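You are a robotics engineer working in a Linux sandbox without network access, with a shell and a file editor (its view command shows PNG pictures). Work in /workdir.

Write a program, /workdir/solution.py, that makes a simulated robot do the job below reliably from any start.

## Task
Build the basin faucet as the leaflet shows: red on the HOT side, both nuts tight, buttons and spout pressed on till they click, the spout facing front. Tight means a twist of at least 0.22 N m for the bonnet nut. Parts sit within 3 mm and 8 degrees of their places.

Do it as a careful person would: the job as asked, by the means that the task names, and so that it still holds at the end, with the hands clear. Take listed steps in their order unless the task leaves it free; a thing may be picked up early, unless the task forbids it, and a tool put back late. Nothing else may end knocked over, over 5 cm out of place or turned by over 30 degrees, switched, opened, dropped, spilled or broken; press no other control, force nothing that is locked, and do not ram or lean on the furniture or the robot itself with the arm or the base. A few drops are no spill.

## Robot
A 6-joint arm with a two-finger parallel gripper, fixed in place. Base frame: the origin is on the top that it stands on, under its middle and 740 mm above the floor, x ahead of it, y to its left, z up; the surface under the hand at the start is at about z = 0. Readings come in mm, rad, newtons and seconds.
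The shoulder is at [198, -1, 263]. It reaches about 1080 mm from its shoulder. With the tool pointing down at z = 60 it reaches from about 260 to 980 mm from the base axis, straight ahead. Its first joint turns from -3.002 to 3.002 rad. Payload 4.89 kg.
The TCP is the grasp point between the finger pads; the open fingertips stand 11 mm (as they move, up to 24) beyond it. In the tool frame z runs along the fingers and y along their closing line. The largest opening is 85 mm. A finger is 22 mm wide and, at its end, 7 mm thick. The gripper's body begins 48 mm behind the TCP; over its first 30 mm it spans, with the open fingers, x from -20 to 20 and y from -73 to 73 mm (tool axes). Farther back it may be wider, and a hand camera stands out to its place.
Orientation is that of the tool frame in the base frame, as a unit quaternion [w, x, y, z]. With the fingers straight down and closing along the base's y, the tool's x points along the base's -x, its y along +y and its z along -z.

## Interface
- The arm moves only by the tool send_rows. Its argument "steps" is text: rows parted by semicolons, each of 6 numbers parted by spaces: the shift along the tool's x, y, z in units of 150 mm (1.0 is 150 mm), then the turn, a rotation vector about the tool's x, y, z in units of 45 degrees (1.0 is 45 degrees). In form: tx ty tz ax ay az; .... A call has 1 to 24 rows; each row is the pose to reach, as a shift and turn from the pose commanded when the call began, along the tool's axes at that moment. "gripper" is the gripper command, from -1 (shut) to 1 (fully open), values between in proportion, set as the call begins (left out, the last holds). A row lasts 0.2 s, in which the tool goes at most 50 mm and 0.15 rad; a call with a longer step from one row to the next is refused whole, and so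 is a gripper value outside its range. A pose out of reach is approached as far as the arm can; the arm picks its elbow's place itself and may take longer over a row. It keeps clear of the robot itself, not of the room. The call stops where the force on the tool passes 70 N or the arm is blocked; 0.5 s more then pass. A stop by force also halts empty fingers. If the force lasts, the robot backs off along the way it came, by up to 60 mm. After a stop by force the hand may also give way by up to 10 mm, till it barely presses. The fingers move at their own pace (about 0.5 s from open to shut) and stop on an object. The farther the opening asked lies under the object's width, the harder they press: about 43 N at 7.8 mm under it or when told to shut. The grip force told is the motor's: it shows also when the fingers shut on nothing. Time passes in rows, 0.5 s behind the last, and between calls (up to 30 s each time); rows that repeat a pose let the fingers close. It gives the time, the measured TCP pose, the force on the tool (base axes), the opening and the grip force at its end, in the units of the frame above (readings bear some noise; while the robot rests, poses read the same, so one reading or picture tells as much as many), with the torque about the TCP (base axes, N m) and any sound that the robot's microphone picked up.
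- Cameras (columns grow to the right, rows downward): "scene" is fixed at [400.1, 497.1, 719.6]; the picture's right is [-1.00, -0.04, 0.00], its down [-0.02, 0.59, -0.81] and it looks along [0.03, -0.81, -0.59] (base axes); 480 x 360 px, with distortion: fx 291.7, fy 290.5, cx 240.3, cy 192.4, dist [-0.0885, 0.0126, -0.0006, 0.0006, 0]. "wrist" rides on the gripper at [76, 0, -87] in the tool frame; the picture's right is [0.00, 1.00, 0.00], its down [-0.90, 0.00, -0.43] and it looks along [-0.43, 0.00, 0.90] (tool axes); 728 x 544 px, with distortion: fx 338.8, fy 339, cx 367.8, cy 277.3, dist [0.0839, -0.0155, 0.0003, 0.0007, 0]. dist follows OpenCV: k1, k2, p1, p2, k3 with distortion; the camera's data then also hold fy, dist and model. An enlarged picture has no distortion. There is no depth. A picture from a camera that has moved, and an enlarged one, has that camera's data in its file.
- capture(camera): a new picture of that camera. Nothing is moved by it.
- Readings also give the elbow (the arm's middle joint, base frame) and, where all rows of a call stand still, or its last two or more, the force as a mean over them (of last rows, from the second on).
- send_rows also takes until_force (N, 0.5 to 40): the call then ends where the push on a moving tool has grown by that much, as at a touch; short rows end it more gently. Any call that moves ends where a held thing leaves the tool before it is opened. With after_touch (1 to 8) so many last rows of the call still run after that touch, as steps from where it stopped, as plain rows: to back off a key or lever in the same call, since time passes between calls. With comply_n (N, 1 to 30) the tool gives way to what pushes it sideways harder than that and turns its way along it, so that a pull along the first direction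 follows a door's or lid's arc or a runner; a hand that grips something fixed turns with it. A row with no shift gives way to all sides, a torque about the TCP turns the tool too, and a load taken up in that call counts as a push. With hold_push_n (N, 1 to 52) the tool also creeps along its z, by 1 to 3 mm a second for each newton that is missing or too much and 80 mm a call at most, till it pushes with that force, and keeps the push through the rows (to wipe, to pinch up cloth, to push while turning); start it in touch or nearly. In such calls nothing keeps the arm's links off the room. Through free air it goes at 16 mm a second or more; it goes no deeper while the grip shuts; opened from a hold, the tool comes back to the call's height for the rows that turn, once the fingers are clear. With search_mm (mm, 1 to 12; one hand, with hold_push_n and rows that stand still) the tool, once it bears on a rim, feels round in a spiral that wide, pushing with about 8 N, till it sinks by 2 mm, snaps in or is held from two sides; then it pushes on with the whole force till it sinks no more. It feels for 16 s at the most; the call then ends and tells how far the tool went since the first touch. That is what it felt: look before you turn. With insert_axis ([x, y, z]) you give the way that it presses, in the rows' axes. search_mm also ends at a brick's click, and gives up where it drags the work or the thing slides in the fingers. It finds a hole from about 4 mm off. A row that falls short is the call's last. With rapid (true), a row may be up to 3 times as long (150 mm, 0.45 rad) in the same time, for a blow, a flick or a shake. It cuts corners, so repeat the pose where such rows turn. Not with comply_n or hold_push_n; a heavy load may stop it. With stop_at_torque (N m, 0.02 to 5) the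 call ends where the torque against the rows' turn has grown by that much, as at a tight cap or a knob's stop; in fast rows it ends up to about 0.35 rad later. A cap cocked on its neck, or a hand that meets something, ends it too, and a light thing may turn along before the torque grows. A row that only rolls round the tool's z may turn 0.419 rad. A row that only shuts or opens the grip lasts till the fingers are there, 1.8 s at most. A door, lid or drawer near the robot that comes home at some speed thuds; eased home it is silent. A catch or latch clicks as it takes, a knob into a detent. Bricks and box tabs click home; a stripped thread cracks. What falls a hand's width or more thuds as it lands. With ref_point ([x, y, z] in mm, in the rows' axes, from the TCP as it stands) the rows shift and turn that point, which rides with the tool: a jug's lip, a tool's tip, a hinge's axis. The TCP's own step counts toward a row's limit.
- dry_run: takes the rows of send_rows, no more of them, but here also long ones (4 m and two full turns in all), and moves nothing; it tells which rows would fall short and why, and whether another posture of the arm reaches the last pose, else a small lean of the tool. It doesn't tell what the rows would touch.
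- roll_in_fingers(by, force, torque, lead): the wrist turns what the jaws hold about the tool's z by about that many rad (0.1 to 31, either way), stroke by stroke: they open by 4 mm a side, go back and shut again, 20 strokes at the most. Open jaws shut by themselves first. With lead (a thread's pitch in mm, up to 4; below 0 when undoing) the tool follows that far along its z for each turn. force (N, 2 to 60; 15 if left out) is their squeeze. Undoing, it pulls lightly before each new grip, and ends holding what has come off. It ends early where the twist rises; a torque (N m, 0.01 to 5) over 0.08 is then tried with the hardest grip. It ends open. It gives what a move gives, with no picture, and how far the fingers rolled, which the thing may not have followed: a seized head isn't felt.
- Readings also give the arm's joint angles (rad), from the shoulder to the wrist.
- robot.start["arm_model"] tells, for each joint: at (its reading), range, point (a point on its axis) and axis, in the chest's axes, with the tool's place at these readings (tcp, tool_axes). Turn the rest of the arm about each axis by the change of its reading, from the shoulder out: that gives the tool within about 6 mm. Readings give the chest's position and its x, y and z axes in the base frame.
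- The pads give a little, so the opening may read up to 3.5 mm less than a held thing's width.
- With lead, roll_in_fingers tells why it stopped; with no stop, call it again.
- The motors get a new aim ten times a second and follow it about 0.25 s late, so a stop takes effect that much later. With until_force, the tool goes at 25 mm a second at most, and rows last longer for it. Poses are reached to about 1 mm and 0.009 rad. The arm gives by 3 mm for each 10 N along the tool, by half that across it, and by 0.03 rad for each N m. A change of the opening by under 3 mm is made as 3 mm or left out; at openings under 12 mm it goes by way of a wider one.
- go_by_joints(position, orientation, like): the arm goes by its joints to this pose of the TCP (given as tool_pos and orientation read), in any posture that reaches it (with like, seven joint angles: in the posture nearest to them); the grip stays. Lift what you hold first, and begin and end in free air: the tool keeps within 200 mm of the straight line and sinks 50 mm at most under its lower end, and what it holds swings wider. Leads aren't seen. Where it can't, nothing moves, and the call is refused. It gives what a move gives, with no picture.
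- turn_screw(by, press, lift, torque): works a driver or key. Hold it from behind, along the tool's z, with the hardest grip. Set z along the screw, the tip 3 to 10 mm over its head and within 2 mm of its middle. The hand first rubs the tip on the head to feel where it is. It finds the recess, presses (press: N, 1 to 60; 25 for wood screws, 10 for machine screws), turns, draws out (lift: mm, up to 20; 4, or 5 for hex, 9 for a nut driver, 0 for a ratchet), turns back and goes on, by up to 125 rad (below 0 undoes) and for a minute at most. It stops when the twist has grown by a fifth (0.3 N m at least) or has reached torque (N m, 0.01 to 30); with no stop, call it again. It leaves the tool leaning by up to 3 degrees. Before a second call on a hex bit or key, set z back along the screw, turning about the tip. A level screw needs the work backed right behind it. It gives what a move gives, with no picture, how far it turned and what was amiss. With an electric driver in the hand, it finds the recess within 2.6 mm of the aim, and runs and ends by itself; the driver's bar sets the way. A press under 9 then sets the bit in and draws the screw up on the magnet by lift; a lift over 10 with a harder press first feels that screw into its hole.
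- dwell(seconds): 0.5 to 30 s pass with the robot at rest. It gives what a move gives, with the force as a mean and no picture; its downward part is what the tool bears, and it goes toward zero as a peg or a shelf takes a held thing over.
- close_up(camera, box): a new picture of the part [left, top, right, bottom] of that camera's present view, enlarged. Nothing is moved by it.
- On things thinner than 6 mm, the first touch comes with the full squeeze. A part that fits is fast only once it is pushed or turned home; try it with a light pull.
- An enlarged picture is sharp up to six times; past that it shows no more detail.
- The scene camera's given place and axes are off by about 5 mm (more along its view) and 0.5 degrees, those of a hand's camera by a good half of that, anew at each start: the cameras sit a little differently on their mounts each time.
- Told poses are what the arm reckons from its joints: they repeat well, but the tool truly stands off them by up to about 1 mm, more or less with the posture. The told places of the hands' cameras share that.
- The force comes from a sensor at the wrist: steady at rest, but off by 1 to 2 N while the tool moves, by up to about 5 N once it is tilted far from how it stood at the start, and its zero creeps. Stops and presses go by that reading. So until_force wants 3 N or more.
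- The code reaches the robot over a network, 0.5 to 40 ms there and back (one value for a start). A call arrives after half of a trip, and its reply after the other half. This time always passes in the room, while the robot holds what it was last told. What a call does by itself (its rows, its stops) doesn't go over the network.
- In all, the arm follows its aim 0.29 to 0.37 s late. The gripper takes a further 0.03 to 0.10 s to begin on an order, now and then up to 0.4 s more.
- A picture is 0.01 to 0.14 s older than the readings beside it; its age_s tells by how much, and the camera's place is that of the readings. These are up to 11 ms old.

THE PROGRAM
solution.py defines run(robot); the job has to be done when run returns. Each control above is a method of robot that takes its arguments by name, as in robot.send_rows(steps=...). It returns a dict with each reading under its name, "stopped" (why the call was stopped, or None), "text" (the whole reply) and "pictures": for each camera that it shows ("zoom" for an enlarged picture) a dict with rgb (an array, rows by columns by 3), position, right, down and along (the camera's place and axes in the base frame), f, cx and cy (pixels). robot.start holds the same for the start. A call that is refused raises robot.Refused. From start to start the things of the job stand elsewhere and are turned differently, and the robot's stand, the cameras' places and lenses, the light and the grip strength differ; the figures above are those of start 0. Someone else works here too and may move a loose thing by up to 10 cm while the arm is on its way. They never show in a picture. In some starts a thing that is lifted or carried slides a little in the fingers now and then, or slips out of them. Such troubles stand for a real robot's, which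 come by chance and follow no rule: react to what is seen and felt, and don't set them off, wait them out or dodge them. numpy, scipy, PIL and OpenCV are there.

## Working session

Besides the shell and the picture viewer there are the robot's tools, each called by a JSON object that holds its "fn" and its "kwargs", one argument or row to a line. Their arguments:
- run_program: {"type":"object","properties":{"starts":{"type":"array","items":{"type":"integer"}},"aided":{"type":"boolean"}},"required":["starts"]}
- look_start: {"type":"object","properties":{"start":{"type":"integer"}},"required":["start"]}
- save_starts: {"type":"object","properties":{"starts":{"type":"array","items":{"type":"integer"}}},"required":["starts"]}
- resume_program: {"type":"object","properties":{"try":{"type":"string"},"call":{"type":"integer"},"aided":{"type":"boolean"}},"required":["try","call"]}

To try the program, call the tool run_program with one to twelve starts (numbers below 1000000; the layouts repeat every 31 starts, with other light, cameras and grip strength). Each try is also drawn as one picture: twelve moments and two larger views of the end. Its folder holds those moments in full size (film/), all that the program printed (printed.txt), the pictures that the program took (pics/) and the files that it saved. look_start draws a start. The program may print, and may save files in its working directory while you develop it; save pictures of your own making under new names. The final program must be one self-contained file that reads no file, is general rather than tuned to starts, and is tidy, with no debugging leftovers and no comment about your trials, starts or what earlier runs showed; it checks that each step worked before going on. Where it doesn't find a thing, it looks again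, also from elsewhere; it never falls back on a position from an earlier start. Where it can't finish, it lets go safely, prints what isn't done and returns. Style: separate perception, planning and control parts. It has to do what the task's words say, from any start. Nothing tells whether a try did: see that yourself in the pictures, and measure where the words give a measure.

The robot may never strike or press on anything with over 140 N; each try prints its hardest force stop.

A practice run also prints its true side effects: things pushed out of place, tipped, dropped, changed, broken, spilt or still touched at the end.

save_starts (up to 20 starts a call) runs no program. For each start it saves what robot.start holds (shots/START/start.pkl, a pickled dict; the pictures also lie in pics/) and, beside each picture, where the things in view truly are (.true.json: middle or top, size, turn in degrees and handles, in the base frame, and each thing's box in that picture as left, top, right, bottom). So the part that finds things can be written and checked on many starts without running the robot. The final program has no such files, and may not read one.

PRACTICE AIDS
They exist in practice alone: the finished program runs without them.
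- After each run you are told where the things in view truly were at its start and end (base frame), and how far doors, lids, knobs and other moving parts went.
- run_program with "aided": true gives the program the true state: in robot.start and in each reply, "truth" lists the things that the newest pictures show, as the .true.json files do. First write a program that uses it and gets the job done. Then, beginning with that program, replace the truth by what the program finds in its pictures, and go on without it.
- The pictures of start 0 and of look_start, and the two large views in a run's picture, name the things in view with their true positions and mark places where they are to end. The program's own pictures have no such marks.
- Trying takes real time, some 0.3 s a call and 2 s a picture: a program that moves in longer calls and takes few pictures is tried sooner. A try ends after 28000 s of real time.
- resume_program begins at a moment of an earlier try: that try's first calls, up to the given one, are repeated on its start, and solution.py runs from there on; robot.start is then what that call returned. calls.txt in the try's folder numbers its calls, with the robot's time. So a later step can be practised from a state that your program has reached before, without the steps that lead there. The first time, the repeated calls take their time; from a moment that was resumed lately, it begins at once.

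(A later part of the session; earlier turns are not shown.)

```bash
cd /workdir; cat src/55_planning.py; cat dev/dbg.py
```

```text
# =====================================================================================================================
# Planning: keeping clear of things
# =====================================================================================================================

FINGER_ROOM, HAND_ROOM, LINK_ROOM, LINK_RADIUS = 8.0, 20.0, 40.0, 62.0
SAG = 22.0  # room for a load that slides down in the fingers
TOO_CROWDED = 50.0


class Space:
    """Tells how near the hand, its load and the arm's last links come to the obstacles and the table."""

    def __init__(self, points, kinematics):
        self.points, self.kinematics = points, kinematics
        self.high, self.nearby = KDTree(points[points[:, 2] > 80]), {}

    def points_near(self, point):
        cell = tuple((point / 40).round() * 40)
        if cell not in self.nearby:
            self.nearby[cell] = self.points[np.linalg.norm(self.points - cell, axis=1) < 230]
        return self.nearby[cell]

    def room(self, tool, opening, load=None):
        """For each piece, its distance from the nearest thing as a share of the distance that it should keep."""
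        boxes = hand_boxes(opening)
        wanted = np.where(np.arange(len(boxes)) < FINGER_BOXES, FINGER_ROOM, HAND_ROOM)
        if load is not None:
            hull = np.vstack([load.hull, load.hull - SAG * tool[2, :3]])
            boxes, wanted = np.concatenate([boxes, [[hull.min(0), hull.max(0)]]]), np.r_[wanted, FINGER_ROOM]
        x, y, z = carry(inverse(tool), self.points_near(carry(tool, -30 * Z))).T.copy()
        apart = []
        for (low, high), far in zip(boxes, 1.5 * wanted):
            near = np.flatnonzero((z > low[2] - far) & (z < high[2] + far) & (y > low[1] - far) & (y < high[1] + far))
            outside = np.array([np.maximum(a - along[near], along[near] - b) for along, a, b in zip((x, y, z), low, high)])
            apart.append((np.linalg.norm(np.maximum(outside, 0), axis=0) + np.minimum(outside.max(0), 0)).min(initial=far)
                         if len(near) else far)
        lowest = tool[2, 3] + (boxes * tool[2, :3]).min(1).sum(1)
        corners = self.kinematics.links(tool)[0]
        along = np.linspace(corners[1:-1], corners[2:], 6).reshape(-1, 3)
        arm = min(self.high.query(along, distance_upper_bound=130)[0].min(), along[:, 2].min()) - LINK_RADIUS
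        return np.r_[np.minimum(apart, lowest) / wanted, arm / LINK_ROOM]

    def crowding(self, tools, opening):
        """A cost that is nil in the open and TOO_CROWDED or more where the hand touches or the arm can't reach."""
        if not all(self.kinematics.reaches(tool) for tool in tools):
            return np.inf
        room = np.min([self.room(tool, opening) for tool in tools], 0)
        return float((np.clip(1 - room, 0, None) ** 2).sum() + TOO_CROWDED * (room.min() < 0.1))

    def hidden(self, part, eye):
        """The share of a part that other things hide from the eye."""
        points = part.hull[::max(1, len(part.hull) // 40)]
        others = self.points[np.linalg.norm(np.cross(self.points - eye, unit(part.middle - eye)), axis=1) < part.shape.radius + 5]
        along = (others - eye) @ unit(points - eye).T
        aside = ((others - eye) ** 2).sum(1)[:, None] - along ** 2
        return float(((aside < 3.5 ** 2) & (along > 0) & (along < np.linalg.norm(points - eye, axis=1) - 8)).any(0).mean())

    def route(self, start, end, opening, load=None):
        """Poses from start to end: up, across at the lowest height that keeps well clear, and down."""
        kinematics, options = self.kinematics, []
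        if gap(start, end) < 12 and np.linalg.norm(turn_of(inverse(start) @ end)) < 0.12:
            return paced([start, end], 35, 0.12)
        for height in max(start[2, 3], end[2, 3]) + np.arange(0, 351, 25):
            first, last = (kinematics.within_reach(shifted(pose, (height - pose[2, 3]) * Z)) for pose in (start, end))
            across = [first] + kinematics.sweep(first, last, 20, 0.15)
            room = min(self.room(tool, opening, load).min() for tool in across)
            options.append((room - height / 1e3, [start] + across + [end]))
            if room > 1.2:
                break
        start, *across, end = max(options, key=lambda option: option[0])[1]
        legs = [start, across[0]], across, [across[-1], end]
        return [pose for leg in legs for pose in paced(leg, 40 if load is None else 30, 0.13)]


# =====================================================================================================================
# Planning: where the parts belong and how they are taken and set down
# =====================================================================================================================

ANY_SPIN = tuple(np.radians(np.arange(0, 360, 15)))
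QUARTERS = tuple(np.radians([0, 90, 180, 270]))
TILTS = np.radians([0, 12, 24, 36, 45, 54, 72, 90, 108, 126, 135, 144, 162, 180])
FITTING_TILTS = TILTS[:3]
TILT_COST = 8.0
STEEP = 0.55  # the least downward share of the tool's axis
UPSIDE_DOWN = rigid(turn=np.pi * Y)


@dataclass(frozen=True)
class Seat:
    """A part's place in the body's frame, the turns that it may have there, the height that it is lowered from, how
    far above its place the fingers let go of it, and how far its play lets it lean."""
    name: str
    kind: str
    at: tuple
    spins: tuple = ANY_SPIN
    hover: float = 145.0
    rest: float = 0.0
    play: float = 0.0

    def poses(self, body, rise=0.0):
        return [body @ rigid(self.at + rise * Z, spin * Z) for spin in self.spins]

    def stances(self, body):
        """The ways in which the part may stand there."""
        pose = self.poses(body)[0]
        leaning = [pose @ rigid(turn=self.play * level(way)) for way in ANY_SPIN[::2] if self.play]
        turned = [pose @ rigid(turn=spin * Z) for spin in np.radians(np.arange(6, 90, 6)) if self.spins is QUARTERS]
        return [pose, *leaning, *turned]


def on_both_sides(kind, height, **details):
    return [Seat(f"{kind.format(colour)} on the {side} side", kind.format(colour), (BOSS_X[colour], 0, height), **details)
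            for colour, side in (("red", "HOT"), ("blue", "COLD"))]


LEAFLET_STEPS = (
    *on_both_sides("{} cartridge", 38, hover=98),
    *on_both_sides("nut", 57, rest=THREAD_LENGTH),
    *on_both_sides("cover", 50),
    *on_both_sides("handle", 84, spins=QUARTERS),
    *on_both_sides("{} button", 102, rest=1.5),
    Seat("spout seal", "seal", (*SPIGOT_AT, 50), rest=17),
    Seat("spout", "spout", (*SPIGOT_AT, 59), spins=(-np.pi / 2,)),
    Seat("lift rod", "rod", (*GUIDE_AT, 28), play=0.07),
)


@dataclass(frozen=True)
class Band:
    """Where the pads can take a part: the spot between them, the width there, and how far the tips reach past it."""
    spot: tuple
    width: float
    depth: float
    spins: tuple = ANY_SPIN
    drawback: float = 0.0


CARTRIDGE_BANDS = (Band((0, 0, 38), 17, 7), Band((0, 0, 62), 8, 9, drawback=3), Band((0, 0, 15), 18, 6, drawback=3))
BANDS = {
    "red cartridge": CARTRIDGE_BANDS,
    "blue cartridge": CARTRIDGE_BANDS,
    "nut": (Band((0, 0, 7), 36, 5),),
    "cover": (Band((0, 0, 13), 45, 9),),
    "handle": (Band((0, 0, 9.5), 37, 6.5, tuple(np.add(QUARTERS, np.pi / 4))),
               Band((0, 0, 9.5), 57, 6.5, QUARTERS, 3)),
    "red button": (Band((0, 0, 7), 18, 4),),
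    "blue button": (Band((0, 0, 7), 18, 4),),
    "seal": (Band((0, 0, 5), 25, 2.8),),
    "spout": (Band((3, 0, 100), 16, 6.5, (0.0,)), Band((3, 0, 100), 16, 6.5, (np.pi,), 2),
              Band((0, 0, 80), 16, 6, (np.pi / 2, -np.pi / 2), 4)),
    "rod": (Band((0, 0, 109), 13, 14),),
}


@dataclass
class Grasp:
    """A part as it sits in the tool's frame, its width there, whether it can be fitted from this grasp, the opening
    with which the hand comes for it, and the opening that the fingers closed to."""
    load: Part
    width: float
    cost: float
    can_fit: bool
    opening: float = MOST_OPENING
    closed_to: float = 0.0

    def tool_for(self, pose):
        return pose @ inverse(self.load.pose)


@dataclass
class Placing:
    """Where a held part is to go, and the opening that lets go of it there."""
    pose: np.ndarray
    cost: float
    opening: float
    on_seat: bool = True


def width_between_pads(load, tip):
    x, y, z = load.hull.T
    return 2 * np.abs(y[(np.abs(x) < 11) & (np.abs(y) < 40) & (z < tip) & (z > tip - 37)]).max(initial=0)


def grasps_of(part, tilt):
    """The grasps that lean so far from the part's axis, with level fingertips that stay above the ground."""
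    ground = part.hull[:, 2].min()
    for band in BANDS[part.kind]:
        tip = fingertip(band.width)
        for spin, lean, aside in product(band.spins, {tilt, -tilt}, (0, 6, -6) if tilt else (0,)):
            pose = rigid(band.spot, spin * Z) @ rigid(turn=lean * Y) @ UPSIDE_DOWN
            rise_x, rise_y, rise_z, height = (part.pose @ pose)[2]
            if rise_z < -STEEP and abs(rise_y) < 0.2:
                spare = height - ground - 1.8 + aside * rise_x - 11 * abs(rise_x) - (band.width / 2 + 7) * abs(rise_y)
                depth = min(band.depth, spare / -rise_z)
                load = Part(part.kind, inverse(pose @ rigid((aside, 0, depth - tip))))
                if depth > 1 and abs(width_between_pads(load, tip) - band.width) < 2.5:
                    cost = band.drawback + TILT_COST * tilt + 2 * (1 - depth / band.depth) + abs(aside) / 12
                    can_fit = part.kind in RACKED or tilt in FITTING_TILTS and not band.drawback
                    yield Grasp(load, band.width, cost, can_fit)


def leaning_hands(reach):
    """The tool's poses with a point so far along it at the origin, straight down and leaning, each with its cost."""
    return [(2 * TILT_COST * tilt, rigid(turn=lean * Y) @ UPSIDE_DOWN @ rigid(-reach * Z))
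            for tilt in FITTING_TILTS for lean in {tilt, -tilt}]


def standoff(tool, part, room=25.0):
    """The tool drawn back along its axis till the fingertips are so far clear of the part."""
    return tool @ rigid((0, 0, min(0.0, carry(inverse(tool), part.hull)[:, 2].min() - fingertip(10) - room)))


class Planner:
    """Chooses grasps and places among the things on the bench."""

    def __init__(self, bench, kinematics, tool, without=None):
        self.bench, self.kinematics, self.roll = bench, kinematics, kinematics.roll(tool)
        self.space = Space(bench.obstacles(without), kinematics)

    def awkwardness(self, tool, opening):
        return self.space.crowding([tool], opening) + 0.1 * abs(self.kinematics.roll(tool) - self.roll)

    def access(self, tool, part, width):
        """The cost of bringing the open hand round a part or away from it, and the best opening for that."""
        outer = standoff(tool, part)
        way = [blend(tool, outer, share) for share in (0, 0.33, 0.67, 1)]
        own = Space(part.hull, self.kinematics)
        cost, opening = min(((self.space.crowding(way, width + 2 * margin) + 2 * (1 - margin / 9) ** 2, width + 2 * margin)
                             for margin in (9, 6, 4, 2.5)
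                             if all(own.room(pose, width + 2 * margin).min() > 0.1 for pose in way)), default=(np.inf, 0))
        if cost < TOO_CROWDED:
            above = [self.kinematics.within_reach(shifted(pose, height * Z))
                     for pose in (tool, outer) for height in (30, 60, 100, 150)]
            cost += self.space.crowding(above, opening)
        return cost, opening

    def best_of(self, grasp, targets):
        tools = [(grasp.tool_for(target), target) for target in targets]
        options = [(self.awkwardness(tool, grasp.width), tool, target) for tool, target in tools if tool[2, 2] < -STEEP]
        placings = []
        for cost, tool, target in sorted(options, key=lambda option: option[0])[:6]:
            if cost < TOO_CROWDED:
                more, opening = self.access(tool, Part(grasp.load.kind, target), grasp.width)
                placings.append(Placing(target, cost + more, opening))
        return min((placing for placing in placings if placing.cost < TOO_CROWDED), key=by_cost, default=None)

    def free_spot(self, near):
        spots = carry(self.bench.body, lattice(np.arange(-400, 401, 40), np.arange(-240, 161, 40), [0]))
        free = np.minimum(cdist(spots[:, :2], self.space.points[::3, :2]).min(1), 130)
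        out = np.linalg.norm((spots - self.kinematics.shoulder)[:, :2], axis=1)
        return spots[np.argmax(4 * free - np.linalg.norm(spots - near, axis=1) - 5 * np.maximum(np.abs(out - 540) - 110, 0))]

    def on_table(self, grasp, near):
        """Where a held part can be set down to be taken anew, as nearly upright as the grasp allows."""
        spot, load = self.free_spot(near), grasp.load
        tips = carry(inverse(load.pose), np.vstack([box_corners(box) for box in hand_boxes(grasp.width)[:2]]))
        closing = unit(load.pose[1, :3] * [1, 1, 0])
        standing, lying = (0,), (np.pi / 2, -np.pi / 2)
        for leans in (lying, standing) if load.kind in RACKED else (standing, lying, (np.pi,)):
            targets = []
            for lean in leans:
                pose = rigid(turn=lean * closing)
                lift = max(-carry(pose, load.shape.hull)[:, 2].min(), 1.8 - carry(pose, tips)[:, 2].min())
                targets += [rigid(spot + lift * Z, spin * Z) @ pose for spin in ANY_SPIN]
            placing = self.best_of(grasp, targets)
            if placing is not None:
                return replace(placing, cost=placing.cost + 10 + 10 * leans[0], on_seat=False)
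        return None

    def placing(self, grasp, seat, near):
        return grasp.can_fit and self.best_of(grasp, seat.poses(self.bench.body, seat.rest)) or self.on_table(grasp, near)

    def viewpoints(self, part, clearance):
        """Poses from which the hand camera sees a part from different sides, with the tool so high over its top."""
        point, height = part.middle, part.hull[:, 2].max() + clearance - part.middle[2]
        wanted = [self.kinematics.pose(point + height * Z, -Z, roll) for roll in (self.roll, *np.arange(-2.8, 2.81, 0.4))]
        options = []
        for tool in map(self.kinematics.within_reach, wanted):
            eye = carry(tool, CAMERA_AT)
            aslant = angle_between(point - eye, carry(tool, 70 * Z) - eye)
            options.append((self.awkwardness(tool, 60) + 5 * self.space.hidden(part, eye) + 5 * max(0, aslant - 0.4), tool))
        chosen = []
        for cost, tool in sorted(options, key=lambda option: option[0]):
            if not chosen or cost < TOO_CROWDED and all(angle_between(tool[:3, 0], other[:3, 0]) > 0.9 for other in chosen):
                chosen.append(tool)
        return chosen

    def fingertips_at(self, point, opening):
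        """The handiest pose with the fingertips at a point from which they can push down."""
        tools = [(cost, rigid(point, spin * Z) @ hand) for cost, hand in leaning_hands(fingertip(opening)) for spin in ANY_SPIN]
        options = [(cost + self.awkwardness(tool, opening), tool) for cost, tool in tools
                   if self.kinematics.reaches(shifted(tool, -15 * Z))]
        if not options:
            raise Setback("the place is out of reach")
        return min(options, key=lambda option: option[0])[1]

    def ways_to_take(self, part, tilt):
        options = [replace(grasp, cost=grasp.cost + self.awkwardness(grasp.tool_for(part.pose), grasp.width + 8))
                   for grasp in grasps_of(part, tilt)]
        usable = []
        for grasp in sorted((grasp for grasp in options if grasp.cost < 2 * TOO_CROWDED), key=by_cost)[:10]:
            tool = grasp.tool_for(part.pose)
            cost, opening = self.access(tool, part, grasp.width)
            cost += 3 * self.space.hidden(part, carry(standoff(tool, part), CAMERA_AT))
            if cost < TOO_CROWDED:
                usable.append(replace(grasp, cost=grasp.cost + cost, opening=opening))
        return sorted(usable, key=by_cost)

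    def grasps(self, part, seat):
        """The grasps by which a part can be brought to its seat, or else to the table; the best first."""
        plans = []
        for tilt in TILTS:
            if any(plan.cost < TILT_COST * tilt + 5 for plan in plans):
                break
            for grasp in self.ways_to_take(part, tilt)[:3]:
                placing = self.placing(grasp, seat, part.middle)
                if placing is not None:
                    plans.append(replace(grasp, cost=grasp.cost + placing.cost))
        return sorted(plans, key=by_cost)

    def stroke(self, point, reach, opening):
        """The pose from which the hand can swing farthest and most freely clockwise round the vertical through a
        point that lies so far along it, and the angle of that swing."""
        angles, options = np.linspace(0, 2 * np.pi, 63, endpoint=False), []
        for cost, hand in leaning_hands(reach):
            tools = [rigid(point, -angle * Z) @ hand for angle in angles]
            costs = cost + np.tile([self.space.crowding([shifted(tool, -THREAD_LENGTH * Z)], opening) for tool in tools], 2)
            options += [(costs[first:first + steps + 1].max() - 4 * angles[steps], tools[first], angles[steps])
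                        for steps in range(5, 26) for first in range(len(angles))]
        cost, tool, angle = min(options, key=lambda option: option[0])
        if cost > TOO_CROWDED / 2:
            raise Setback("there is no room to swing the hand")
        return tool, angle


def by_cost(option):
    return option.cost




# ---------------- development trace ----------------
import pickle as _pk, time as _time, traceback as _tb
np.set_printoptions(suppress=True, linewidth=220, precision=2)
_LOG=[]; _F=open('trace.txt','w'); _S={'t':0,'n':0,'w':None,'truth':[]}
def _p(*a): print(f"[{_S['n']} {_S['t']:.0f}s]",*a,file=_F,flush=True)
def _b(p):
    w=_S['w']
    return (carry(inverse(w.bench.body),p) if w and w.bench else np.array(p)).round(1)
def _d(x):
    if isinstance(x,Part): return f"{x.kind}@{_b(x.pose[:3,3])} lean{np.degrees(x.lean):.1f} q{x.score:.2f}"
    if isinstance(x,Grasp): return f"Grasp(c{x.cost:.1f} o{x.opening:.0f} w{x.width} fit{int(x.can_fit)} tilt{np.degrees(np.pi-x.load.lean):.0f} {x.load.pose[:3,3]})"
    if isinstance(x,Placing): return f"Placing(c{x.cost:.1f} o{x.opening:.0f} seat{int(x.on_seat)} {_b(x.pose[:3,3])})"
    if isinstance(x,Seat): return x.name
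    if isinstance(x,(list,tuple)): return '['+', '.join(map(_d,x[:3]))+']'
    if isinstance(x,(float,np.floating)): return f"{x:.2f}"
    if isinstance(x,np.ndarray): return str(x.round(2)) if x.size<7 else ''
    return '' if isinstance(x,(View,Worker,Planner,Bench,Shape)) else str(x)
def _wrap(owner,name,args=True,keep=False):
    f=owner[name] if isinstance(owner,dict) else getattr(owner,name)
    def g(*a,**k):
        t=_time.process_time(); r=f(*a,**k); t=_time.process_time()-t
        _p(name,' '.join(s for s in map(_d,a) if s) if args else '','->',_d(r),f'({t:.1f}s)' if t>1.5 else '')
        return r
    if isinstance(owner,dict): owner[name]=g
    else: setattr(owner,name,g)
for _n in ('pinpoint','fit_freely','fit_in_hand','fit_slipped','part_on_axis','part_on_rack','reading_offset'): _wrap(globals(),_n,False)
_wrap(Planner,'grasps'); _wrap(Planner,'stroke'); _wrap(Worker,'bring'); _wrap(Worker,'check_load'); _wrap(Worker,'rub_seal_on'); _wrap(Worker,'square_up'); _wrap(Worker,'skew'); _wrap(Worker,'set_down'); _wrap(Worker,'pull_tight'); _wrap(Worker,'search'); _wrap(Worker,'build_in'); _wrap(Worker,'inspect'); _wrap(Arm,'pinch'); _wrap(Worker,'push_seal_down')
_up=Bench.update
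def _update(self,view,middle,radius):
    _up(self,view,middle,radius); _p('bench',', '.join(f"{p.kind[:7]}{_b(p.middle)[:2].round().astype(int)}{p.score:.2f}"+(f" L{np.degrees(p.lean):.0f}" if p.lean>0.1 else '') for p in self.loose if np.linalg.norm((p.middle-middle)[:2])<radius))
Bench.update=_update
_ut=Bench.update_tops
def _updt(self,view,kind):
    _ut(self,view,kind); _p('tops',_d(self.candidates(kind)))
Bench.update_tops=_updt
_ac=adjust_camera
def adjust_camera(v,b):
    r=_ac(v,b); _p('calib',round(r[0],3),r[1][:3,3],turn_of(r[1])*1000,r[2][:3,3],turn_of(r[2])*1000); return r
_si=Setback.__init__
def _sinit(self,*a): _si(self,*a); _p('SETBACK',*a)
Setback.__init__=_sinit
_wi=Worker.__init__
def _winit(self,r): _S['w']=self; _wi(self,r)
Worker.__init__=_winit
class _Robot:
    def __init__(s,r): s.r=r; s.start=r.start; s.Refused=r.Refused
    def __getattr__(s,name):
        f=getattr(s.r,name)
        def g(**k):
            r=f(**k); _S['n']+=1; _S['t']=r.get('time',_S['t']); w=_S['w']
            if r.get('truth'): _S['truth']=r['truth']
            if name in('capture','close_up'):
                pic=r['pictures']['wrist' if name=='capture' else 'zoom']
                _LOG.append(dict(n=_S['n'],pic={k:v for k,v in pic.items() if k!='rgb'},jpg=cv2.imencode('.png',pic['rgb'])[1],tool=w.arm.pose,opening=w.arm.opening,mount=w.camera.mount,table=w.camera.table_colour,truth=r.get('truth'),load=w.grasp and (w.grasp.load.kind,w.grasp.load.pose),
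                    bench=w.bench and dict(body=w.bench.body,rack=w.bench.rack,leaflet=w.bench.leaflet,loose=[(p.kind,p.pose,p.score) for p in w.bench.loose],fitted=[(p.kind,p.pose) for p in w.bench.fitted])))
                if w.bench and r.get('truth'):
                    near=[t for t in r['truth'] if np.hypot(*(np.array(t['centre'])-w.arm.pose[:3,3])[:2])<25]
                    if near: _p('   truth',[(t['name'][-6:],tuple(_b(t['centre'])[:2].tolist()),t['foot_top_z'][0],t['tilt'],t['yaw']) for t in near[-3:]])
                    odd=[t for t in r['truth'] if name=='capture' and t['tilt']>5 and t['name']!='leaflet']
                    if odd: _p('   odd',[(t['name'][-6:],tuple(_b(t['centre'])[:2].tolist()),t['foot_top_z'],t['tilt'],t['yaw']) for t in odd])
            elif name=='dry_run':
                if r.get('would fall short'): _p('  dry',r['would fall short'][-140:])
            else:
                o={a:b for a,b in k.items() if a not in('steps','insert_axis')}
                extra=[l for l in r['text'].split('\n') if l.split(':')[0] not in ('time','tool_pos','orientation','wrist_force','moment','width','gripper_force','joint angles','elbow','chest position','chest axes','mean force',"joints allow a turn about the tool's z of")]
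                extra=' | '.join(extra).replace("the force on the tool changed by as much as was asked; the commanded pose now lies on the row's line, as far along as the tool got",'touch')
                n=k.get('steps','').count(';')+1
                if extra or set(o)-{'gripper'} or n<=2:
                    _p('  ',name[:4],n,{a:round(b,2) for a,b in o.items()} or '',_b(np.array(r['tool_pos'])+w.arm.offset),'j6',r['joint angles'][6],'F',r['wrist_force'],'Mz',r['moment'][2],'w',r['width'],'g',r['gripper_force'],extra[:260])
            return r
        return g
_run=run
def run(robot):
    try: _run(_Robot(robot))
    except Exception: _p(_tb.format_exc()); print(_tb.format_exc()[-500:])
    finally: _pk.dump(_LOG,open('log.pkl','wb')); _F.close()
```

```bash
cd /workdir; ls; ls runs 2>/dev/null | tail -5; cat dev/tr.sh dev/lg.py dev/t7.py dev/t8.py dev/p1.py dev/vis.py; cat src/20_view.py
```

```text
dev
pics
runs
shots
solution.py
src
start0
v
026_start27
026_start7
027_start28
028_start25
028_start28
#!/bin/bash
# tr.sh run from to [pattern]
awk -v a=$2 -v b=$3 '{n=substr($1,2)+0; if(n>=a&&n<=b)print}' /workdir/runs/$1/trace.txt | grep -E "${4:-.}" | sed -e "s/the commanded pose is now the measured one//; s/the torque grew by the amount asked/TORQUE/; s/'until_force'/uf/; s/'gripper'/g/; s/   */ /g" | cut -c1-${W:-210}
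from vis import *
def load(run): return pickle.load(open(f'/workdir/runs/{run}/log.pkl','rb'))
def view_of(e):
    p=dict(e['pic']); p['rgb']=cv2.imdecode(e['jpg'],1)
    v=View.of(p); v.pose=v.pose@e['mount']; v.learn_table_colour(e['table'])
    for box in hand_boxes(round(e['opening']))[:FINGER_BOXES]: v.cover(carry(e['tool'],box_corners(box)),0.5 if p.get('dist') is None else 2)
    return v
def bench_of(e):
    b=e['bench']; B=Bench(b['body']); B.rack=b['rack']; B.leaflet=b['leaflet']
    B.loose=[Part(*p) for p in b['loose']]; B.fitted=[Part(*p) for p in b['fitted']]; return B
def entry(L,n): return next(e for e in L if e['n']==n)
def calls(run,word):
    return [int(l.split()[0][1:]) for l in open(f'/workdir/runs/{run}/trace.txt') if word in l]
from lg import *
run=sys.argv[1]; L=load(run); ims=[]
for n in map(int,sys.argv[2:]):
    e=entry(L,n); v=view_of(e); it=[]
    if e['load']: it=[(SHAPES[e['load'][0]],e['tool']@e['load'][1])]
    m=draw(v,it); m=cv2.resize(m,(480,360)); ims.append(label(m,f"{n} w{e['opening']}"))
grid(ims,3)
from lg import *
import os
rows=[]
for run in sys.argv[1:]:
    L=load(run); ref=None; prev=None
    for e in L:
        if not e['load']: ref=None; continue
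        if e['pic'].get('dist') is not None and 0: continue
        kind,lp=e['load']; v=view_of(e); tool=e['tool']
        exp=Part(kind,tool@lp); s=fit_in_hand(v,exp,tool)
        like=slide(v.window(s.middle,s.shape.radius+6,3.0),s.shape,s.pose,0.4)[0]
        mv=inverse(tool)[:3,:3]@(s.middle-exp.middle)
        first=ref is None
        if first: ref=(s.score,like,e['opening'])
        print(f"{run[:3]}_{run[9:]:3s}{e['n']:4d} {kind:15s} {'*' if first else ' '} q{s.score:.2f} like{like:.2f} mv{mv[:2].round(1)} dw{e['opening']-ref[2]:.1f} rq{s.score/ref[0]:.2f} rl{like/ref[1]:.2f}")
import re
def sub(path,old,new,count=1):
    s=open(path).read()
    assert s.count(old)>=1,(path,old[:60])
    assert count!=1 or s.count(old)==1,('ambiguous',path,old[:60])
    open(path,'w').write(s.replace(old,new))
def between(path,start,end,new):
    s=open(path).read(); i=s.index(start); j=s.index(end,i) if end else len(s)
    open(path,'w').write(s[:i]+new+s[j:])
import sys,pickle,time,json,glob; sys.path.insert(0,'/workdir/dev')
from sol import *
np.set_printoptions(suppress=True,linewidth=200,precision=3)
def toolpose(r):
    w,x,y,z=r['orientation']; return rigid(r['tool_pos'],Rotation.from_quat([x,y,z,w]).as_rotvec())
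def draw(view,items,gain=1.0):
    m=np.ascontiguousarray(np.clip(view.rgb*gain*(0.5+0.5*view.clear[...,None]),0,255).astype(np.uint8)[:,:,::-1])
    for it in items:
        shape,pose=it[:2]; col=it[2] if len(it)>2 else (255,0,255)
        _,px,_=drawn_outline(view,shape,pose)
        for p in px: cv2.circle(m,tuple(np.round(p*16).astype(int)),10,col,-1,cv2.LINE_AA,4)
    return m
def grid(ims,cols,out='/workdir/v/a.png'):
    h=max(m.shape[0] for m in ims); w=max(m.shape[1] for m in ims)
    ims=[np.pad(m,((0,h-m.shape[0]+2),(0,w-m.shape[1]+2),(0,0))) for m in ims]
    while len(ims)%cols: ims.append(ims[0]*0)
    cv2.imwrite(out,np.vstack([np.hstack(ims[r:r+cols]) for r in range(0,len(ims),cols)]))
def label(m,t): cv2.putText(m,t,(2,12),0,0.42,(0,0,0),3);cv2.putText(m,t,(2,12),0,0.42,(0,255,255),1); return m
DEF=np.array([-0.13,-0.26,4.9])
# =====================================================================================================================
# Perception: pictures
# =====================================================================================================================

DIRECTIONS = 12


@dataclass
class View:
    """A picture with its camera. The pose's axes are the picture's right, its down and the line of sight."""
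    rgb: np.ndarray
    pose: np.ndarray
    focal: np.ndarray
    centre: np.ndarray
    distortion: np.ndarray = None
    table_colour: np.ndarray = None
    clear: np.ndarray = None

    @classmethod
    def of(cls, picture):
        axes = Rotation.from_matrix(np.column_stack([picture["right"], picture["down"], picture["along"]]))
        return cls(np.asarray(picture["rgb"], np.float32), rigid(picture["position"], axes.as_rotvec()),
                   np.array([picture["f"], picture.get("fy", picture["f"])]), np.array([picture["cx"], picture["cy"]]),
                   picture.get("dist"), clear=np.ones(picture["rgb"].shape[:2], np.float32))

    @property
    def eye(self):
        return self.pose[:3, 3]

    def project(self, points, camera=None):
        camera = self.pose if camera is None else camera
        local = (np.asarray(points, float) - camera[:3, 3]) @ camera[:3, :3]
        flat = local[..., :2] / np.maximum(local[..., 2:], 1e-3)
        if self.distortion is not None:
            k1, k2, p1, p2, k3 = self.distortion
            x, y = np.clip(flat[..., 0], -2, 2), np.clip(flat[..., 1], -2, 2)
            r2 = np.minimum(x * x + y * y, 2.4)
            flat = flat * (1 + r2 * (k1 + r2 * (k2 + r2 * k3)))[..., None] + np.stack(
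                [2 * p1 * x * y + p2 * (r2 + 2 * x * x), 2 * p2 * x * y + p1 * (r2 + 2 * y * y)], -1)
        return np.clip(flat * self.focal + self.centre, -1e4, 1e4)

    def rays(self, pixels):
        pixels = np.asarray(pixels, float).reshape(-1, 2)
        flat = (pixels - self.centre) / self.focal
        if self.distortion is not None:
            flat = cv2.undistortPoints(flat[:, None], np.eye(3), np.asarray(self.distortion, float))[:, 0]
        return np.column_stack([flat, np.ones(len(flat))]) @ self.pose[:3, :3].T

    def on_level(self, pixels, height):
        """Where the rays of these pixels meet a level plane."""
        rays = self.rays(pixels)
        return self.eye + rays * ((height - self.eye[2]) / np.minimum(rays[:, 2], -1e-3))[:, None]

    def scale_at(self, point):
        """Pixels for each mm."""
        return self.focal[0] / max((point - self.eye) @ self.pose[:3, 2], 1.0)

    def shows(self, points):
        pixels = self.project(np.reshape(points, (-1, 1, 3)))
        return sample(self.clear, pixels, cv2.BORDER_CONSTANT)[:, 0] > 0.9

    def cover(self, points, margin):
        """Marks the hull of these points, widened by so many mm, as not showing the work."""
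        points = points[unit(points - self.eye) @ self.pose[:3, 2] > 0.3]
        if len(points) > 2:
            hull = cv2.convexHull(self.project(points).round().astype(np.int32))
            cv2.fillConvexPoly(self.clear, hull, 0)
            cv2.polylines(self.clear, [hull], True, 0, 1 + min(200, int(2 * margin * self.scale_at(points.mean(0)))))

    def speckle(self, points, margin):
        """Marks so many mm round each of these points as not showing the work."""
        points = points[unit(points - self.eye) @ self.pose[:3, 2] > 0.3]
        for point, pixel in zip(points, self.project(points).round().astype(int)):
            cv2.circle(self.clear, tuple(map(int, pixel)), 1 + min(200, int(margin * self.scale_at(point))), 0, -1)

    def copy(self):
        return replace(self, clear=self.clear.copy())

    def window(self, point, radius, scale):
        """The surroundings of a point, redrawn as by a camera that looks straight at it with so many px a mm."""
        half = int(radius * scale)
        window = View(None, frame(self.pose[:3, 0], point - self.eye, self.eye),
                      np.full(2, scale * np.linalg.norm(point - self.eye)), np.full(2, float(half)),
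                      table_colour=self.table_colour)
        grid = np.dstack(np.meshgrid(*[np.arange(2 * half + 1)] * 2))
        pixels = self.project(self.eye + window.rays(grid)).reshape(grid.shape)
        shrink = self.scale_at(point) / scale
        source = cv2.GaussianBlur(self.rgb, (0, 0), 0.4 * shrink) if shrink > 1.3 else self.rgb
        window.rgb = sample(source, pixels, cv2.BORDER_REPLICATE, cv2.INTER_CUBIC).clip(0, 255)
        window.clear = sample(self.clear, pixels, cv2.BORDER_CONSTANT)
        return window

    @cached_property
    def smooth(self):
        return cv2.GaussianBlur(self.rgb, (0, 0), 0.9)

    @cached_property
    def colour(self):
        """For each pixel the logarithms of red over green, of blue over green, and of green."""
        red, green, blue = cv2.split(np.log(self.smooth + 8))
        return np.dstack([red - green, blue - green, green])

    def learn_table_colour(self, otherwise):
        colours = self.colour[::3, ::3].reshape(-1, 3)
        green = colours[(colours[:, 0] + colours[:, 1] < -0.16) & (colours[:, 0] < 0) & (np.abs(colours[:, 1] + 0.25) < 0.25)]
        self.table_colour = np.median(green, 0) if len(green) > 0.08 * len(colours) else otherwise

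    @cached_property
    def materials(self):
        """For each material, how much each pixel looks like it, from 0 to 1."""
        warm, cool, light = cv2.split((self.colour - self.table_colour).astype(np.float32))
        table = ramp(warm, 0.17, 0.08) * ramp(np.abs(cool), 0.35, 0.2)
        neutral = ramp(warm, 0.05, 0.13) * ramp(warm, 0.5, 0.38) * ramp(cool, -0.12, 0.02)
        glint = ramp(self.smooth[..., 1], 205, 235)
        return {
            "any": np.ones_like(warm),
            "table": table,
            "wood": ramp(warm, 0.3, 0.42) * ramp(warm, 1.15, 0.95) * ramp(cool, 0.15, 0.03) * ramp(cool, -0.75, -0.55),
            "red": ramp(warm, 0.6, 0.95) * ramp(cool, -0.55, -0.25),
            "blue": ramp(cool, 0.35, 0.55) * ramp(warm, 0.2, 0.05),
            "brass": np.maximum(ramp(cool, -0.2, -0.5), 0.8 * glint),
            "white": neutral * ramp(light, -0.7, -0.3),
            "chrome": np.maximum(0.6, neutral) * ramp(cool, -0.6, -0.35) * ramp(warm, 1.1, 0.8) * ramp(cool, 0.6, 0.4),
            "dark": ramp(light, -0.2, -0.8),
            "rubber": np.maximum(neutral, 0.4) * ramp(light, 0.0, -0.4) * ramp(warm, 0.6, 0.4) * ramp(np.abs(cool), 0.55, 0.35),
        }

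    @cached_property
    def edges(self):
        """For each direction, how clearly each pixel lies on an edge that faces that way, from 0 to 1."""
        brightness = cv2.GaussianBlur(self.smooth.mean(2), (0, 0), 2)[..., None] + 25
        dx, dy = (cv2.Sobel(self.smooth, cv2.CV_32F, *order, scale=1 / 8) / brightness for order in ((1, 0), (0, 1)))
        dx, dy = (d - 0.5 * d.mean(2, keepdims=True) for d in (dx, dy))
        xx, xy, yy = (dx * dx).sum(2), (dx * dy).sum(2), (dy * dy).sum(2)
        facing = 0.5 * np.arctan2(2 * xy, xx - yy)
        strength = np.sqrt(np.hypot(xx - yy, 2 * xy))
        ridge = strength / (cv2.dilate(strength, np.ones((3, 3), np.uint8)) + 1e-6)
        edge = ramp(strength, 0.006, 0.035) * ramp(ridge, 0.6, 0.9) * self.clear
        facings = [(edge * ramp(np.abs(wrap(facing - k * np.pi / DIRECTIONS, np.pi)), 0.5, 0.2)).astype(np.float32)
                   for k in range(DIRECTIONS)]
        return np.stack([np.max([share * cv2.dilate(lines, np.ones((size, size), np.uint8))
                                 for share, size in ((1.0, 1), (0.7, 3), (0.35, 5))], 0) for lines in facings])


def sample(image, pixels, border=cv2.BORDER_REPLICATE, interpolation=cv2.INTER_LINEAR):
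    return cv2.remap(image, pixels.astype(np.float32), None, interpolation, borderMode=border)
```

```bash
cd /workdir; W=230 dev/tr.sh 028_start25 415 445; echo ......; W=260 dev/tr.sh 028_start25 490 540
```

```text
[415 775s] truth [(' cover', (52.2, -0.6), 50.0, 0, 172.0), ('et nut', (51.5, -1.3), 57.0, 0, -14.0), ('button', (51.5, -1.2), 146.0, 0, 60.0)]
[415 775s] fit_in_hand -> blue button@[ 52. -0.4 146. ] lean0.3 q0.80 
[415 775s] check_load -> True 
[416 776s] send 2 [ 52.7 -1.7 173.2] j6 -0.309 F [-0.7, 1.6, 0.1] Mz 0.05 w 17.6 g 36.4 
[416 776s] bring blue button on the COLD side -> Placing(c0.4 o36 seat1 [ 52. 0. 103.5]) 
[417 779s] send 13 {uf: 5} [ 52.6 -1.2 131.9] j6 -0.309 F [-0.7, 1.9, 1.2] Mz 0.04 w 17.6 g 36.9 stopped in row 13: touch
[418 780s] send 1 {g: -0.15} [ 52.6 -1.2 131.8] j6 -0.309 F [-0.4, 2.0, 0.3] Mz 0.05 w 36.8 g 0.0 
[420 782s] truth [(' cover', (52.2, -0.6), 50.0, 0, 172.0), ('et nut', (51.5, -1.3), 57.0, 0, -14.0), ('button', (51.5, 0.2), 104.0, 0, 60.0)]
[420 782s] part_on_axis -> blue button@[ 51.9 0.5 103.2] lean0.1 q0.90 
[420 782s] inspect blue button on the COLD side -> blue button@[ 51.9 0.5 103.2] lean0.1 q0.90 
[421 783s] send 2 {g: -1.0} [ 49.1 5.4 162. ] j6 -0.307 F [-0.6, 1.7, 0.5] Mz 0.04 w 0.0 g 29.0 
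[422 784s] send 2 [ 48.7 5.7 147.1] j6 -0.307 F [-0.1, 1.6, 0.6] Mz 0.06 w 0.0 g 29.3 
[423 786s] send 7 {uf: 12} [ 48.8 6.6 142.4] j6 -0.309 F [-0.3, 2.6, 4.3] Mz 0.04 w 0.0 g 26.9 stopped in row 6: touch
[424 787s] send 7 {uf: 20} [ 49.2 6.5 142.3] j6 -0.311 F [-0.8, 2.0, 4.2] Mz 0.02 w 0.0 g 27.6 stopped in row 5: touch
[425 789s] send 8 {uf: 30} [ 48.8 6.2 142.3] j6 -0.307 F [-0.5, 1.7, 4.5] Mz 0.04 w 0.0 g 27.4 stopped in row 6: touch
[426 791s] send 10 {uf: 40} [ 48.6 6.5 142.2] j6 -0.307 F [-0.5, 1.6, 4.6] Mz 0.03 w 0.0 g 27.0 stopped in row 8: touch
[427 795s] send 15 {'hold_push_n': 50.0} [ 48.6 7.4 140.2] j6 -0.305 F [-6.7, 6.0, 49.0] Mz 0.02 w 0.0 g 26.7 heard: snap
[428 796s] SETBACK the arm stopped on its way (fell short)
[430 798s] truth [(' cover', (52.2, -0.6), 50.0, 0, 172.0), ('et nut', (51.5, -1.3), 57.0, 0, -14.0), ('button', (52.2, -0.6), 102.0, 0, 58.0)]
[430 798s] part_on_axis -> blue button@[ 52.6 -0.3 103.3] lean0.1 q0.86 
[430 798s] inspect blue button on the COLD side 30 -> blue button@[ 52.6 -0.3 103.3] lean0.1 q0.86 
[431 798s] truth [(' cover', (52.2, -0.6), 50.0, 0, 172.0), ('et nut', (51.5, -1.3), 57.0, 0, -14.0), ('button', (52.2, -0.6), 102.0, 0, 58.0)]
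[431 798s] part_on_axis -> blue button@[ 52.3 0. 103. ] lean0.1 q0.86 
[431 798s] inspect blue button on the COLD side -> blue button@[ 52.3 0. 103. ] lean0.1 q0.86 
[431 798s] build_in blue button on the COLD side -> None (3.7s)
[433 802s] truth [('t seal', (-303.3, 224.9), 0.0, 0, -129.0)]
[433 802s] odd [('handle', (51.5, -1.3), [84.0, 102.0], 180, -45.0)]
[433 802s] bench seal[-302 226]0.71, rod[-280 98]0.05, spout[-223 135]0.05
[434 802s] truth [('t seal', (-303.3, 224.9), 0.0, 0, -129.0)]
[434 802s] pinpoint -> seal@[-302.9 225.8 -0.3] lean0.0 q0.97 
[436 806s] truth [('t seal', (-303.3, 224.9), 0.0, 0, -129.0)]
[438 811s] truth [('t seal', (-303.3, 224.9), 0.0, 0, -129.0)]
[438 811s] fit_freely -> seal@[-302.7 225.7 0.8] lean0.0 q0.94 
[438 811s] grasps seal@[-302.7 225.7 0.8] lean0.0 q0.71 spout seal -> [Grasp(c3.9 o43 w25 fit1 tilt12 [-7.04 -0. 26.84]), Grasp(c3.9 o43 w25 fit1 tilt12 [-7.04 0. 26.84]), Grasp(c3.9 o43 w25 fit1 tilt12 [-7.04 -0. 26.84])] (1.7s)
[441 816s] truth [('t seal', (-303.3, 224.9), 0.0, 0, -129.0)]
[441 816s] pinpoint -> seal@[-302.7 225.6 0.8] lean0.0 q0.98 
[442 817s] send 2 [-307. 223.1 62.1] j6 -1.299 F [-0.2, 1.3, -0.2] Mz 0.03 w 43.7 g 0.0 
[443 819s] send 8 {uf: 6} [-301.1 226.3 28.9] j6 -1.309 F [-0.4, 1.5, -0.3] Mz 0.04 w 43.7 g 0.1 
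[444 820s] send 1 {g: -0.32} [-301.1 226.3 28.9] j6 -1.309 F [-0.3, 1.4, -0.3] Mz 0.04 w 28.3 g 0.1 
[445 821s] send 1 {g: -0.46} [-301.1 226.3 29. ] j6 -1.309 F [-0.2, 1.3, 0.0] Mz 0.04 w 23.1 g 1.8 
[445 821s] pinch <<run_path>.Arm object at 0x7f06c319b230> 22.80 -> 23.10 
......
[492 913s] truth [('ft rod', (-279.7, 95.6), 4.0, 2, -139.0)]
[492 913s] pinpoint -> rod@[-281.3 96.4 4.5] lean2.0 q0.64 
[493 914s] send 2 [-275.2 98.1 172.4] j6 0.089 F [0.5, -0.2, -0.3] Mz 0.04 w 31.3 g 0.1 
[494 917s] send 11 {uf: 6} [-277.1 98. 124.5] j6 0.091 F [-0.1, 0.4, 0.0] Mz 0.02 w 31.3 g 0.1 
[495 918s] send 1 {g: -1.0} [-277.2 98.1 124.7] j6 0.091 F [-0.1, 0.3, 0.3] Mz 0.01 w 12.8 g 37.5 
[496 918s] truth [('ft rod', (-278.9, 96.3), 4.0, 2, -137.0)]
[496 918s] fit_in_hand -> rod@[-280.6 96.4 4.5] lean2.1 q0.54 
[496 918s] check_load 3.50 -> True 
[500 928s] truth [('t seal', (-0.8, -7.1), 50.0, 0, -127.0), ('ft rod', (0.5, 18.6), 144.0, 0, 18.0)]
[500 928s] fit_in_hand -> rod@[ 1. 18.8 144.7] lean0.3 q0.81 
[500 928s] check_load -> True 
[501 929s] send 2 [ -0.6 18. 264.9] j6 -2.803 F [0.2, 0.2, -0.5] Mz 0.02 w 12.8 g 37.4 
[501 929s] bring lift rod -> Placing(c2.8 o31 seat1 [ 0. 18. 28.]) 
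[502 934s] send 24 {uf: 5} [ -0.3 18.6 172.1] j6 -2.803 F [-0.2, 0.7, -0.1] Mz 0.03 w 12.8 g 36.7 
[503 936s] send 8 {uf: 5} [ -0.7 19.1 148.5] j6 -2.803 F [-0.1, 0.4, 0.2] Mz 0.04 w 12.8 g 36.8 stopped in row 8: touch
[504 938s] send 1 {g: -0.27} [ -0.7 19.1 148.5] j6 -2.803 F [0.1, 0.6, -0.3] Mz 0.04 w 31.3 g 0.0 
[506 939s] truth [('ft rod', (-1.6, 19.1), 28.0, 1, 18.0)]
[506 939s] part_on_axis -> rod@[-0.4 18. 36.3] lean3.5 q0.45 
[508 945s] truth [('ft rod', (-1.6, 19.1), 28.0, 1, 18.0)]
[508 945s] part_on_axis -> rod@[ 0.3 18.6 31.8] lean0.3 q0.47 
[510 949s] truth [('ft rod', (-1.6, 19.1), 28.0, 1, 18.0)]
[510 949s] part_on_axis -> rod@[ 0.3 18.6 31.8] lean0.3 q0.47 
[510 949s] inspect lift rod -> rod@[ 0.3 18.6 31.8] lean0.3 q0.47 (2.5s)
[510 949s] SETBACK the rod isn't down on its seat
[512 952s] truth [('t seal', (-0.8, -7.1), 50.0, 0, -127.0), ('ft rod', (-1.6, 19.1), 28.0, 1, 18.0)]
[512 952s] part_on_axis -> rod@[-0. 18. 45.8] lean3.7 q0.41 
[514 957s] truth [('ft rod', (-1.6, 19.1), 28.0, 1, 18.0)]
[514 957s] part_on_axis -> rod@[ 0.1 18.2 31.7] lean0.1 q0.33 (2.1s)
[517 967s] truth [('ft rod', (-1.6, 19.1), 28.0, 1, 18.0)]
[517 967s] part_on_axis -> rod@[-0. 18.1 32.6] lean0.3 q0.46 (3.3s)
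[520 980s] truth [('ft rod', (-1.6, 19.1), 28.0, 1, 18.0)]
[520 980s] part_on_axis -> rod@[-0. 18.1 32.6] lean0.3 q0.46 (4.4s)
[520 980s] inspect lift rod 30 -> rod@[-0. 18.1 32.6] lean0.3 q0.46 (11.4s)
[520 980s] grasps rod@[-0. 18.1 32.6] lean0.3 q0.46 lift rod -> [Grasp(c4.4 o31 w13 fit1 tilt0 [ 0. 0. 119.63]), Grasp(c5.7 o31 w13 fit1 tilt0 [ 0. 0. 119.63]), Grasp(c7.0 o31 w13 fit1 tilt0 [ 0. 0. 119.63])] 
[523 988s] truth [('ft rod', (-1.6, 19.1), 28.0, 1, 18.0)]
[523 988s] pinpoint -> rod@[-0.1 14.9 32.6] lean0.3 q0.37 
[524 989s] send 2 [ -0.2 16.4 200.2] j6 -2.798 F [0.4, 0.1, -0.1] Mz 0.01 w 31.3 g 0.2 
[525 992s] send 11 {uf: 6} [ -0.2 16.2 152.1] j6 -2.798 F [0.1, 0.6, 0.2] Mz 0.03 w 31.3 g 0.0 
[526 993s] send 1 {g: -1.0} [ -0.2 16.1 152.2] j6 -2.798 F [0.1, 0.7, 0.3] Mz 0.03 w 12.8 g 36.8 
[527 993s] truth [('t seal', (-0.8, -7.1), 50.0, 0, -127.0), ('ft rod', (-0.9, 18.4), 28.0, 1, 18.0)]
[527 993s] fit_in_hand -> rod@[-0.1 15.2 32.6] lean0.0 q0.47 
[527 993s] check_load 3.50 -> True 
[530 996s] truth [('ft rod', (-0.9, 21.4), 140.0, 1, 18.0)]
[530 996s] fit_in_hand -> rod@[ 0.6 15.2 145.2] lean0.6 q0.55 
[530 996s] check_load -> True 
[531 997s] send 2 [ -0.4 19.9 264.6] j6 -2.8 F [0.2, 0.8, -0.7] Mz 0.01 w 12.8 g 37.0 
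[531 997s] bring lift rod -> Placing(c2.6 o31 seat1 [ 0. 18. 28.]) 
[532 1002s] send 24 {uf: 5} [ -0.7 20.7 180.1] j6 -2.8 F [0.0, 0.3, 0.1] Mz 0.03 w 12.8 g 36.5 stopped in row 24: touch
[533 1004s] send 10 {uf: 7} [ -0.8 21. 180. ] j6 -2.8 F [-0.1, 0.2, 0.4] Mz 0.03 w 12.8 g 37.0 stopped in row 3: touch
[534 1011s] send 3 {'hold_push_n': 12, 'search_mm': 2} [ 0.8 20.2 151.2] j6 -2.813 F [0.2, 0.4, 0.8] Mz 0.01 w 12.8 g 36.9 the tool went since the first touch: [-1.2, -0.3, -28.7] | stopped in row 3: it sank and bears again, or is held from two sides; 
[535 1012s] send 3 {uf: 12} [ 0.6 20.9 151. ] j6 -2.813 F [1.4, 0.3, 0.2] Mz 0.02 w 12.8 g 36.6 stopped in row 3: touch
[536 1020s] send 3 {'hold_push_n': 12, 'search_mm': 3} [ 2.5 12.1 151. ] j6 -2.812 F [1.8, 0.7, 8.6] Mz 0.02 w 12.8 g 37.1 the tool went since the first touch: [-7.7, 4.6, -0.3]
[537 1021s] send 3 {uf: 12} [ 2. 12.4 150.2] j6 -2.81 F [0.8, 0.4, -0.9] Mz 0.01 w 12.8 g 37.6 stopped in row 3: touch
[538 1038s] send 3 {'hold_push_n': 12, 'search_mm': 4} [ 2.1 16.6 148.4] j6 -2.796 F [2.5, 1.5, 5.8] Mz 0.02 w 12.8 g 37.0 the tool went since the first touch: [2.3, -3.0, -1.8]
[539 1039s] send 3 {uf: 12} [ 2.1 17. 148.4] j6 -2.796 F [1.3, 0.1, 0.6] Mz 0.01 w 12.8 g 36.6 stopped in row 3: touch
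[540 1040s] send 1 {g: -0.27} [ 2.1 17. 148.3] j6 -2.796 F [0.9, 0.4, -0.7] Mz 0.01 w 31.3 g 0.1 
```

```bash
cd /workdir; sed -n '/^\[427 /,/^\[430 /p' runs/028_start25/trace.txt | cut -c1-400; ls runs/028_start25; sed -n 425,432p runs/028_start25/calls.txt | cut -c1-500; grep -h "hold_push" runs/02*/trace.txt | cut -c1-330 | tail -20
```

```text
[427 795s]    send 15 {'hold_push_n': 50.0} [ 48.6   7.4 140.2] j6 -0.305 F [-6.7, 6.0, 49.0] Mz 0.02 w 0.0 g 26.7 heard: snap
[428 796s] SETBACK the arm stopped on its way (fell short)
[430 798s]    truth [(' cover', (52.2, -0.6), 50.0, 0, 172.0), ('et nut', (51.5, -1.3), 57.0, 0, -14.0), ('button', (52.2, -0.6), 102.0, 0, 58.0)]
calls.txt
film
film.png
log.pkl
pics
printed.txt
solution.py
trace.txt
425 789.1 s send_rows
426 791.2 s send_rows
427 794.9 s send_rows
428 796.2 s send_rows
429 797.9 s send_rows
430 798.0 s close_up
431 798.1 s close_up
432 802.2 s send_rows
[124 182s]    send 24 {'hold_push_n': 10} [  0.   -6.2 101.5] j6 -1.157 F [-4.7, 3.1, 11.5] Mz 0.02 w 0.0 g 28.6 
[163 228s]    send 24 {'hold_push_n': 10} [  0.3  -5.5 101.7] j6 -1.166 F [-2.3, 2.1, 10.3] Mz 0.02 w 0.0 g 28.6 
[202 272s]    send 24 {'hold_push_n': 10} [ -0.5  -6.5 101.6] j6 -1.161 F [-1.7, 1.8, 10.8] Mz 0.0 w 0.0 g 25.9 
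[225 300s]    send 24 {'hold_push_n': 10} [ -0.6  -6.7 101.7] j6 -1.169 F [-6.6, 1.2, 11.6] Mz 0.0 w 0.0 g 26.0 
[47 90s]    send 24 {'hold_push_n': 10} [  0.5  -6.  101.7] j6 0.478 F [-4.9, 0.5, 11.0] Mz -0.01 w 0.0 g 25.2 
[70 118s]    send 24 {'hold_push_n': 10} [  0.4  -6.  101.9] j6 1.258 F [-4.5, 3.1, 11.6] Mz -0.01 w 0.0 g 25.6 
[93 146s]    send 24 {'hold_push_n': 10} [ -0.4  -6.2 101.7] j6 1.255 F [-1.9, 1.5, 10.2] Mz -0.01 w 0.0 g 24.8 
[132 190s]    send 24 {'hold_push_n': 10} [  1.   -5.2 102. ] j6 1.267 F [-4.1, 0.3, 8.7] Mz 0.0 w 0.0 g 24.4 
[155 218s]    send 24 {'hold_push_n': 10} [  0.3  -6.8 101.7] j6 1.278 F [-3.6, 3.0, 8.8] Mz -0.02 w 0.0 g 24.8 
[178 246s]    send 24 {'hold_push_n': 10} [ -0.7  -6.2 101.8] j6 1.271 F [-3.0, 1.3, 10.4] Mz 0.0 w 0.0 g 24.9 
[201 273s]    send 24 {'hold_push_n': 10} [  0.4  -5.6 101.9] j6 1.524 F [-2.7, 1.3, 10.4] Mz 0.0 w 0.0 g 25.3 
[244 321s]    send 24 {'hold_push_n': 10} [  0.5  -5.8 101.8] j6 1.524 F [-4.2, 0.5, 11.2] Mz -0.04 w 0.0 g 24.9 
[84 176s]    send 3 {'hold_push_n': 12, 'search_mm': 2} [ 49.2   1.9 105.4] j6 -0.501 F [1.5, -4.1, 8.7] Mz 0.11 w 16.4 g 37.4 the tool went since the first touch: [-0.3, 0.3, 0.0]
[86 194s]    send 3 {'hold_push_n': 12, 'search_mm': 3} [ 49.1   3.9 109. ] j6 -0.515 F [2.9, -0.1, 6.4] Mz 0.03 w 8.0 g 37.0 the tool went since the first touch: [1.1, -1.5, 3.4]
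[427 795s]    send 15 {'hold_push_n': 50.0} [ 48.6   7.4 140.2] j6 -0.305 F [-6.7, 6.0, 49.0] Mz 0.02 w 0.0 g 26.7 heard: snap
[477 893s]    send 3 {'hold_push_n': 12, 'search_mm': 2} [ -0.9 -12.1 178.4] j6 -2.765 F [-0.4, 0.6, 1.3] Mz 0.02 w 16.0 g 36.7 the tool went since the first touch: [-0.1, 1.6, -17.8] | stopped in row 3: it sank and bears again, or is held from two sides; the commanded pose is now the measured one
[534 1011s]    send 3 {'hold_push_n': 12, 'search_mm': 2} [  0.8  20.2 151.2] j6 -2.813 F [0.2, 0.4, 0.8] Mz 0.01 w 12.8 g 36.9 the tool went since the first touch: [-1.2, -0.3, -28.7] | stopped in row 3: it sank and bears again, or is held from two sides; the commanded pose is now the measured one
[536 1020s]    send 3 {'hold_push_n': 12, 'search_mm': 3} [  2.5  12.1 151. ] j6 -2.812 F [1.8, 0.7, 8.6] Mz 0.02 w 12.8 g 37.1 the tool went since the first touch: [-7.7, 4.6, -0.3]
[538 1038s]    send 3 {'hold_push_n': 12, 'search_mm': 4} [  2.1  16.6 148.4] j6 -2.796 F [2.5, 1.5, 5.8] Mz 0.02 w 12.8 g 37.0 the tool went since the first touch: [2.3, -3.0, -1.8]
[285 482s]    send 3 {'hold_push_n': 12, 'search_mm': 2} [ 47.4   5.5 110.9] j6 -0.457 F [0.3, 1.1, 0.8] Mz 0.05 w 37.5 g 48.0 the tool went since the first touch: [0.2, -0.7, 0.0] | stopped in row 3: it sank and bears again, or is held from two sides; the commanded pose is now the measured one
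```

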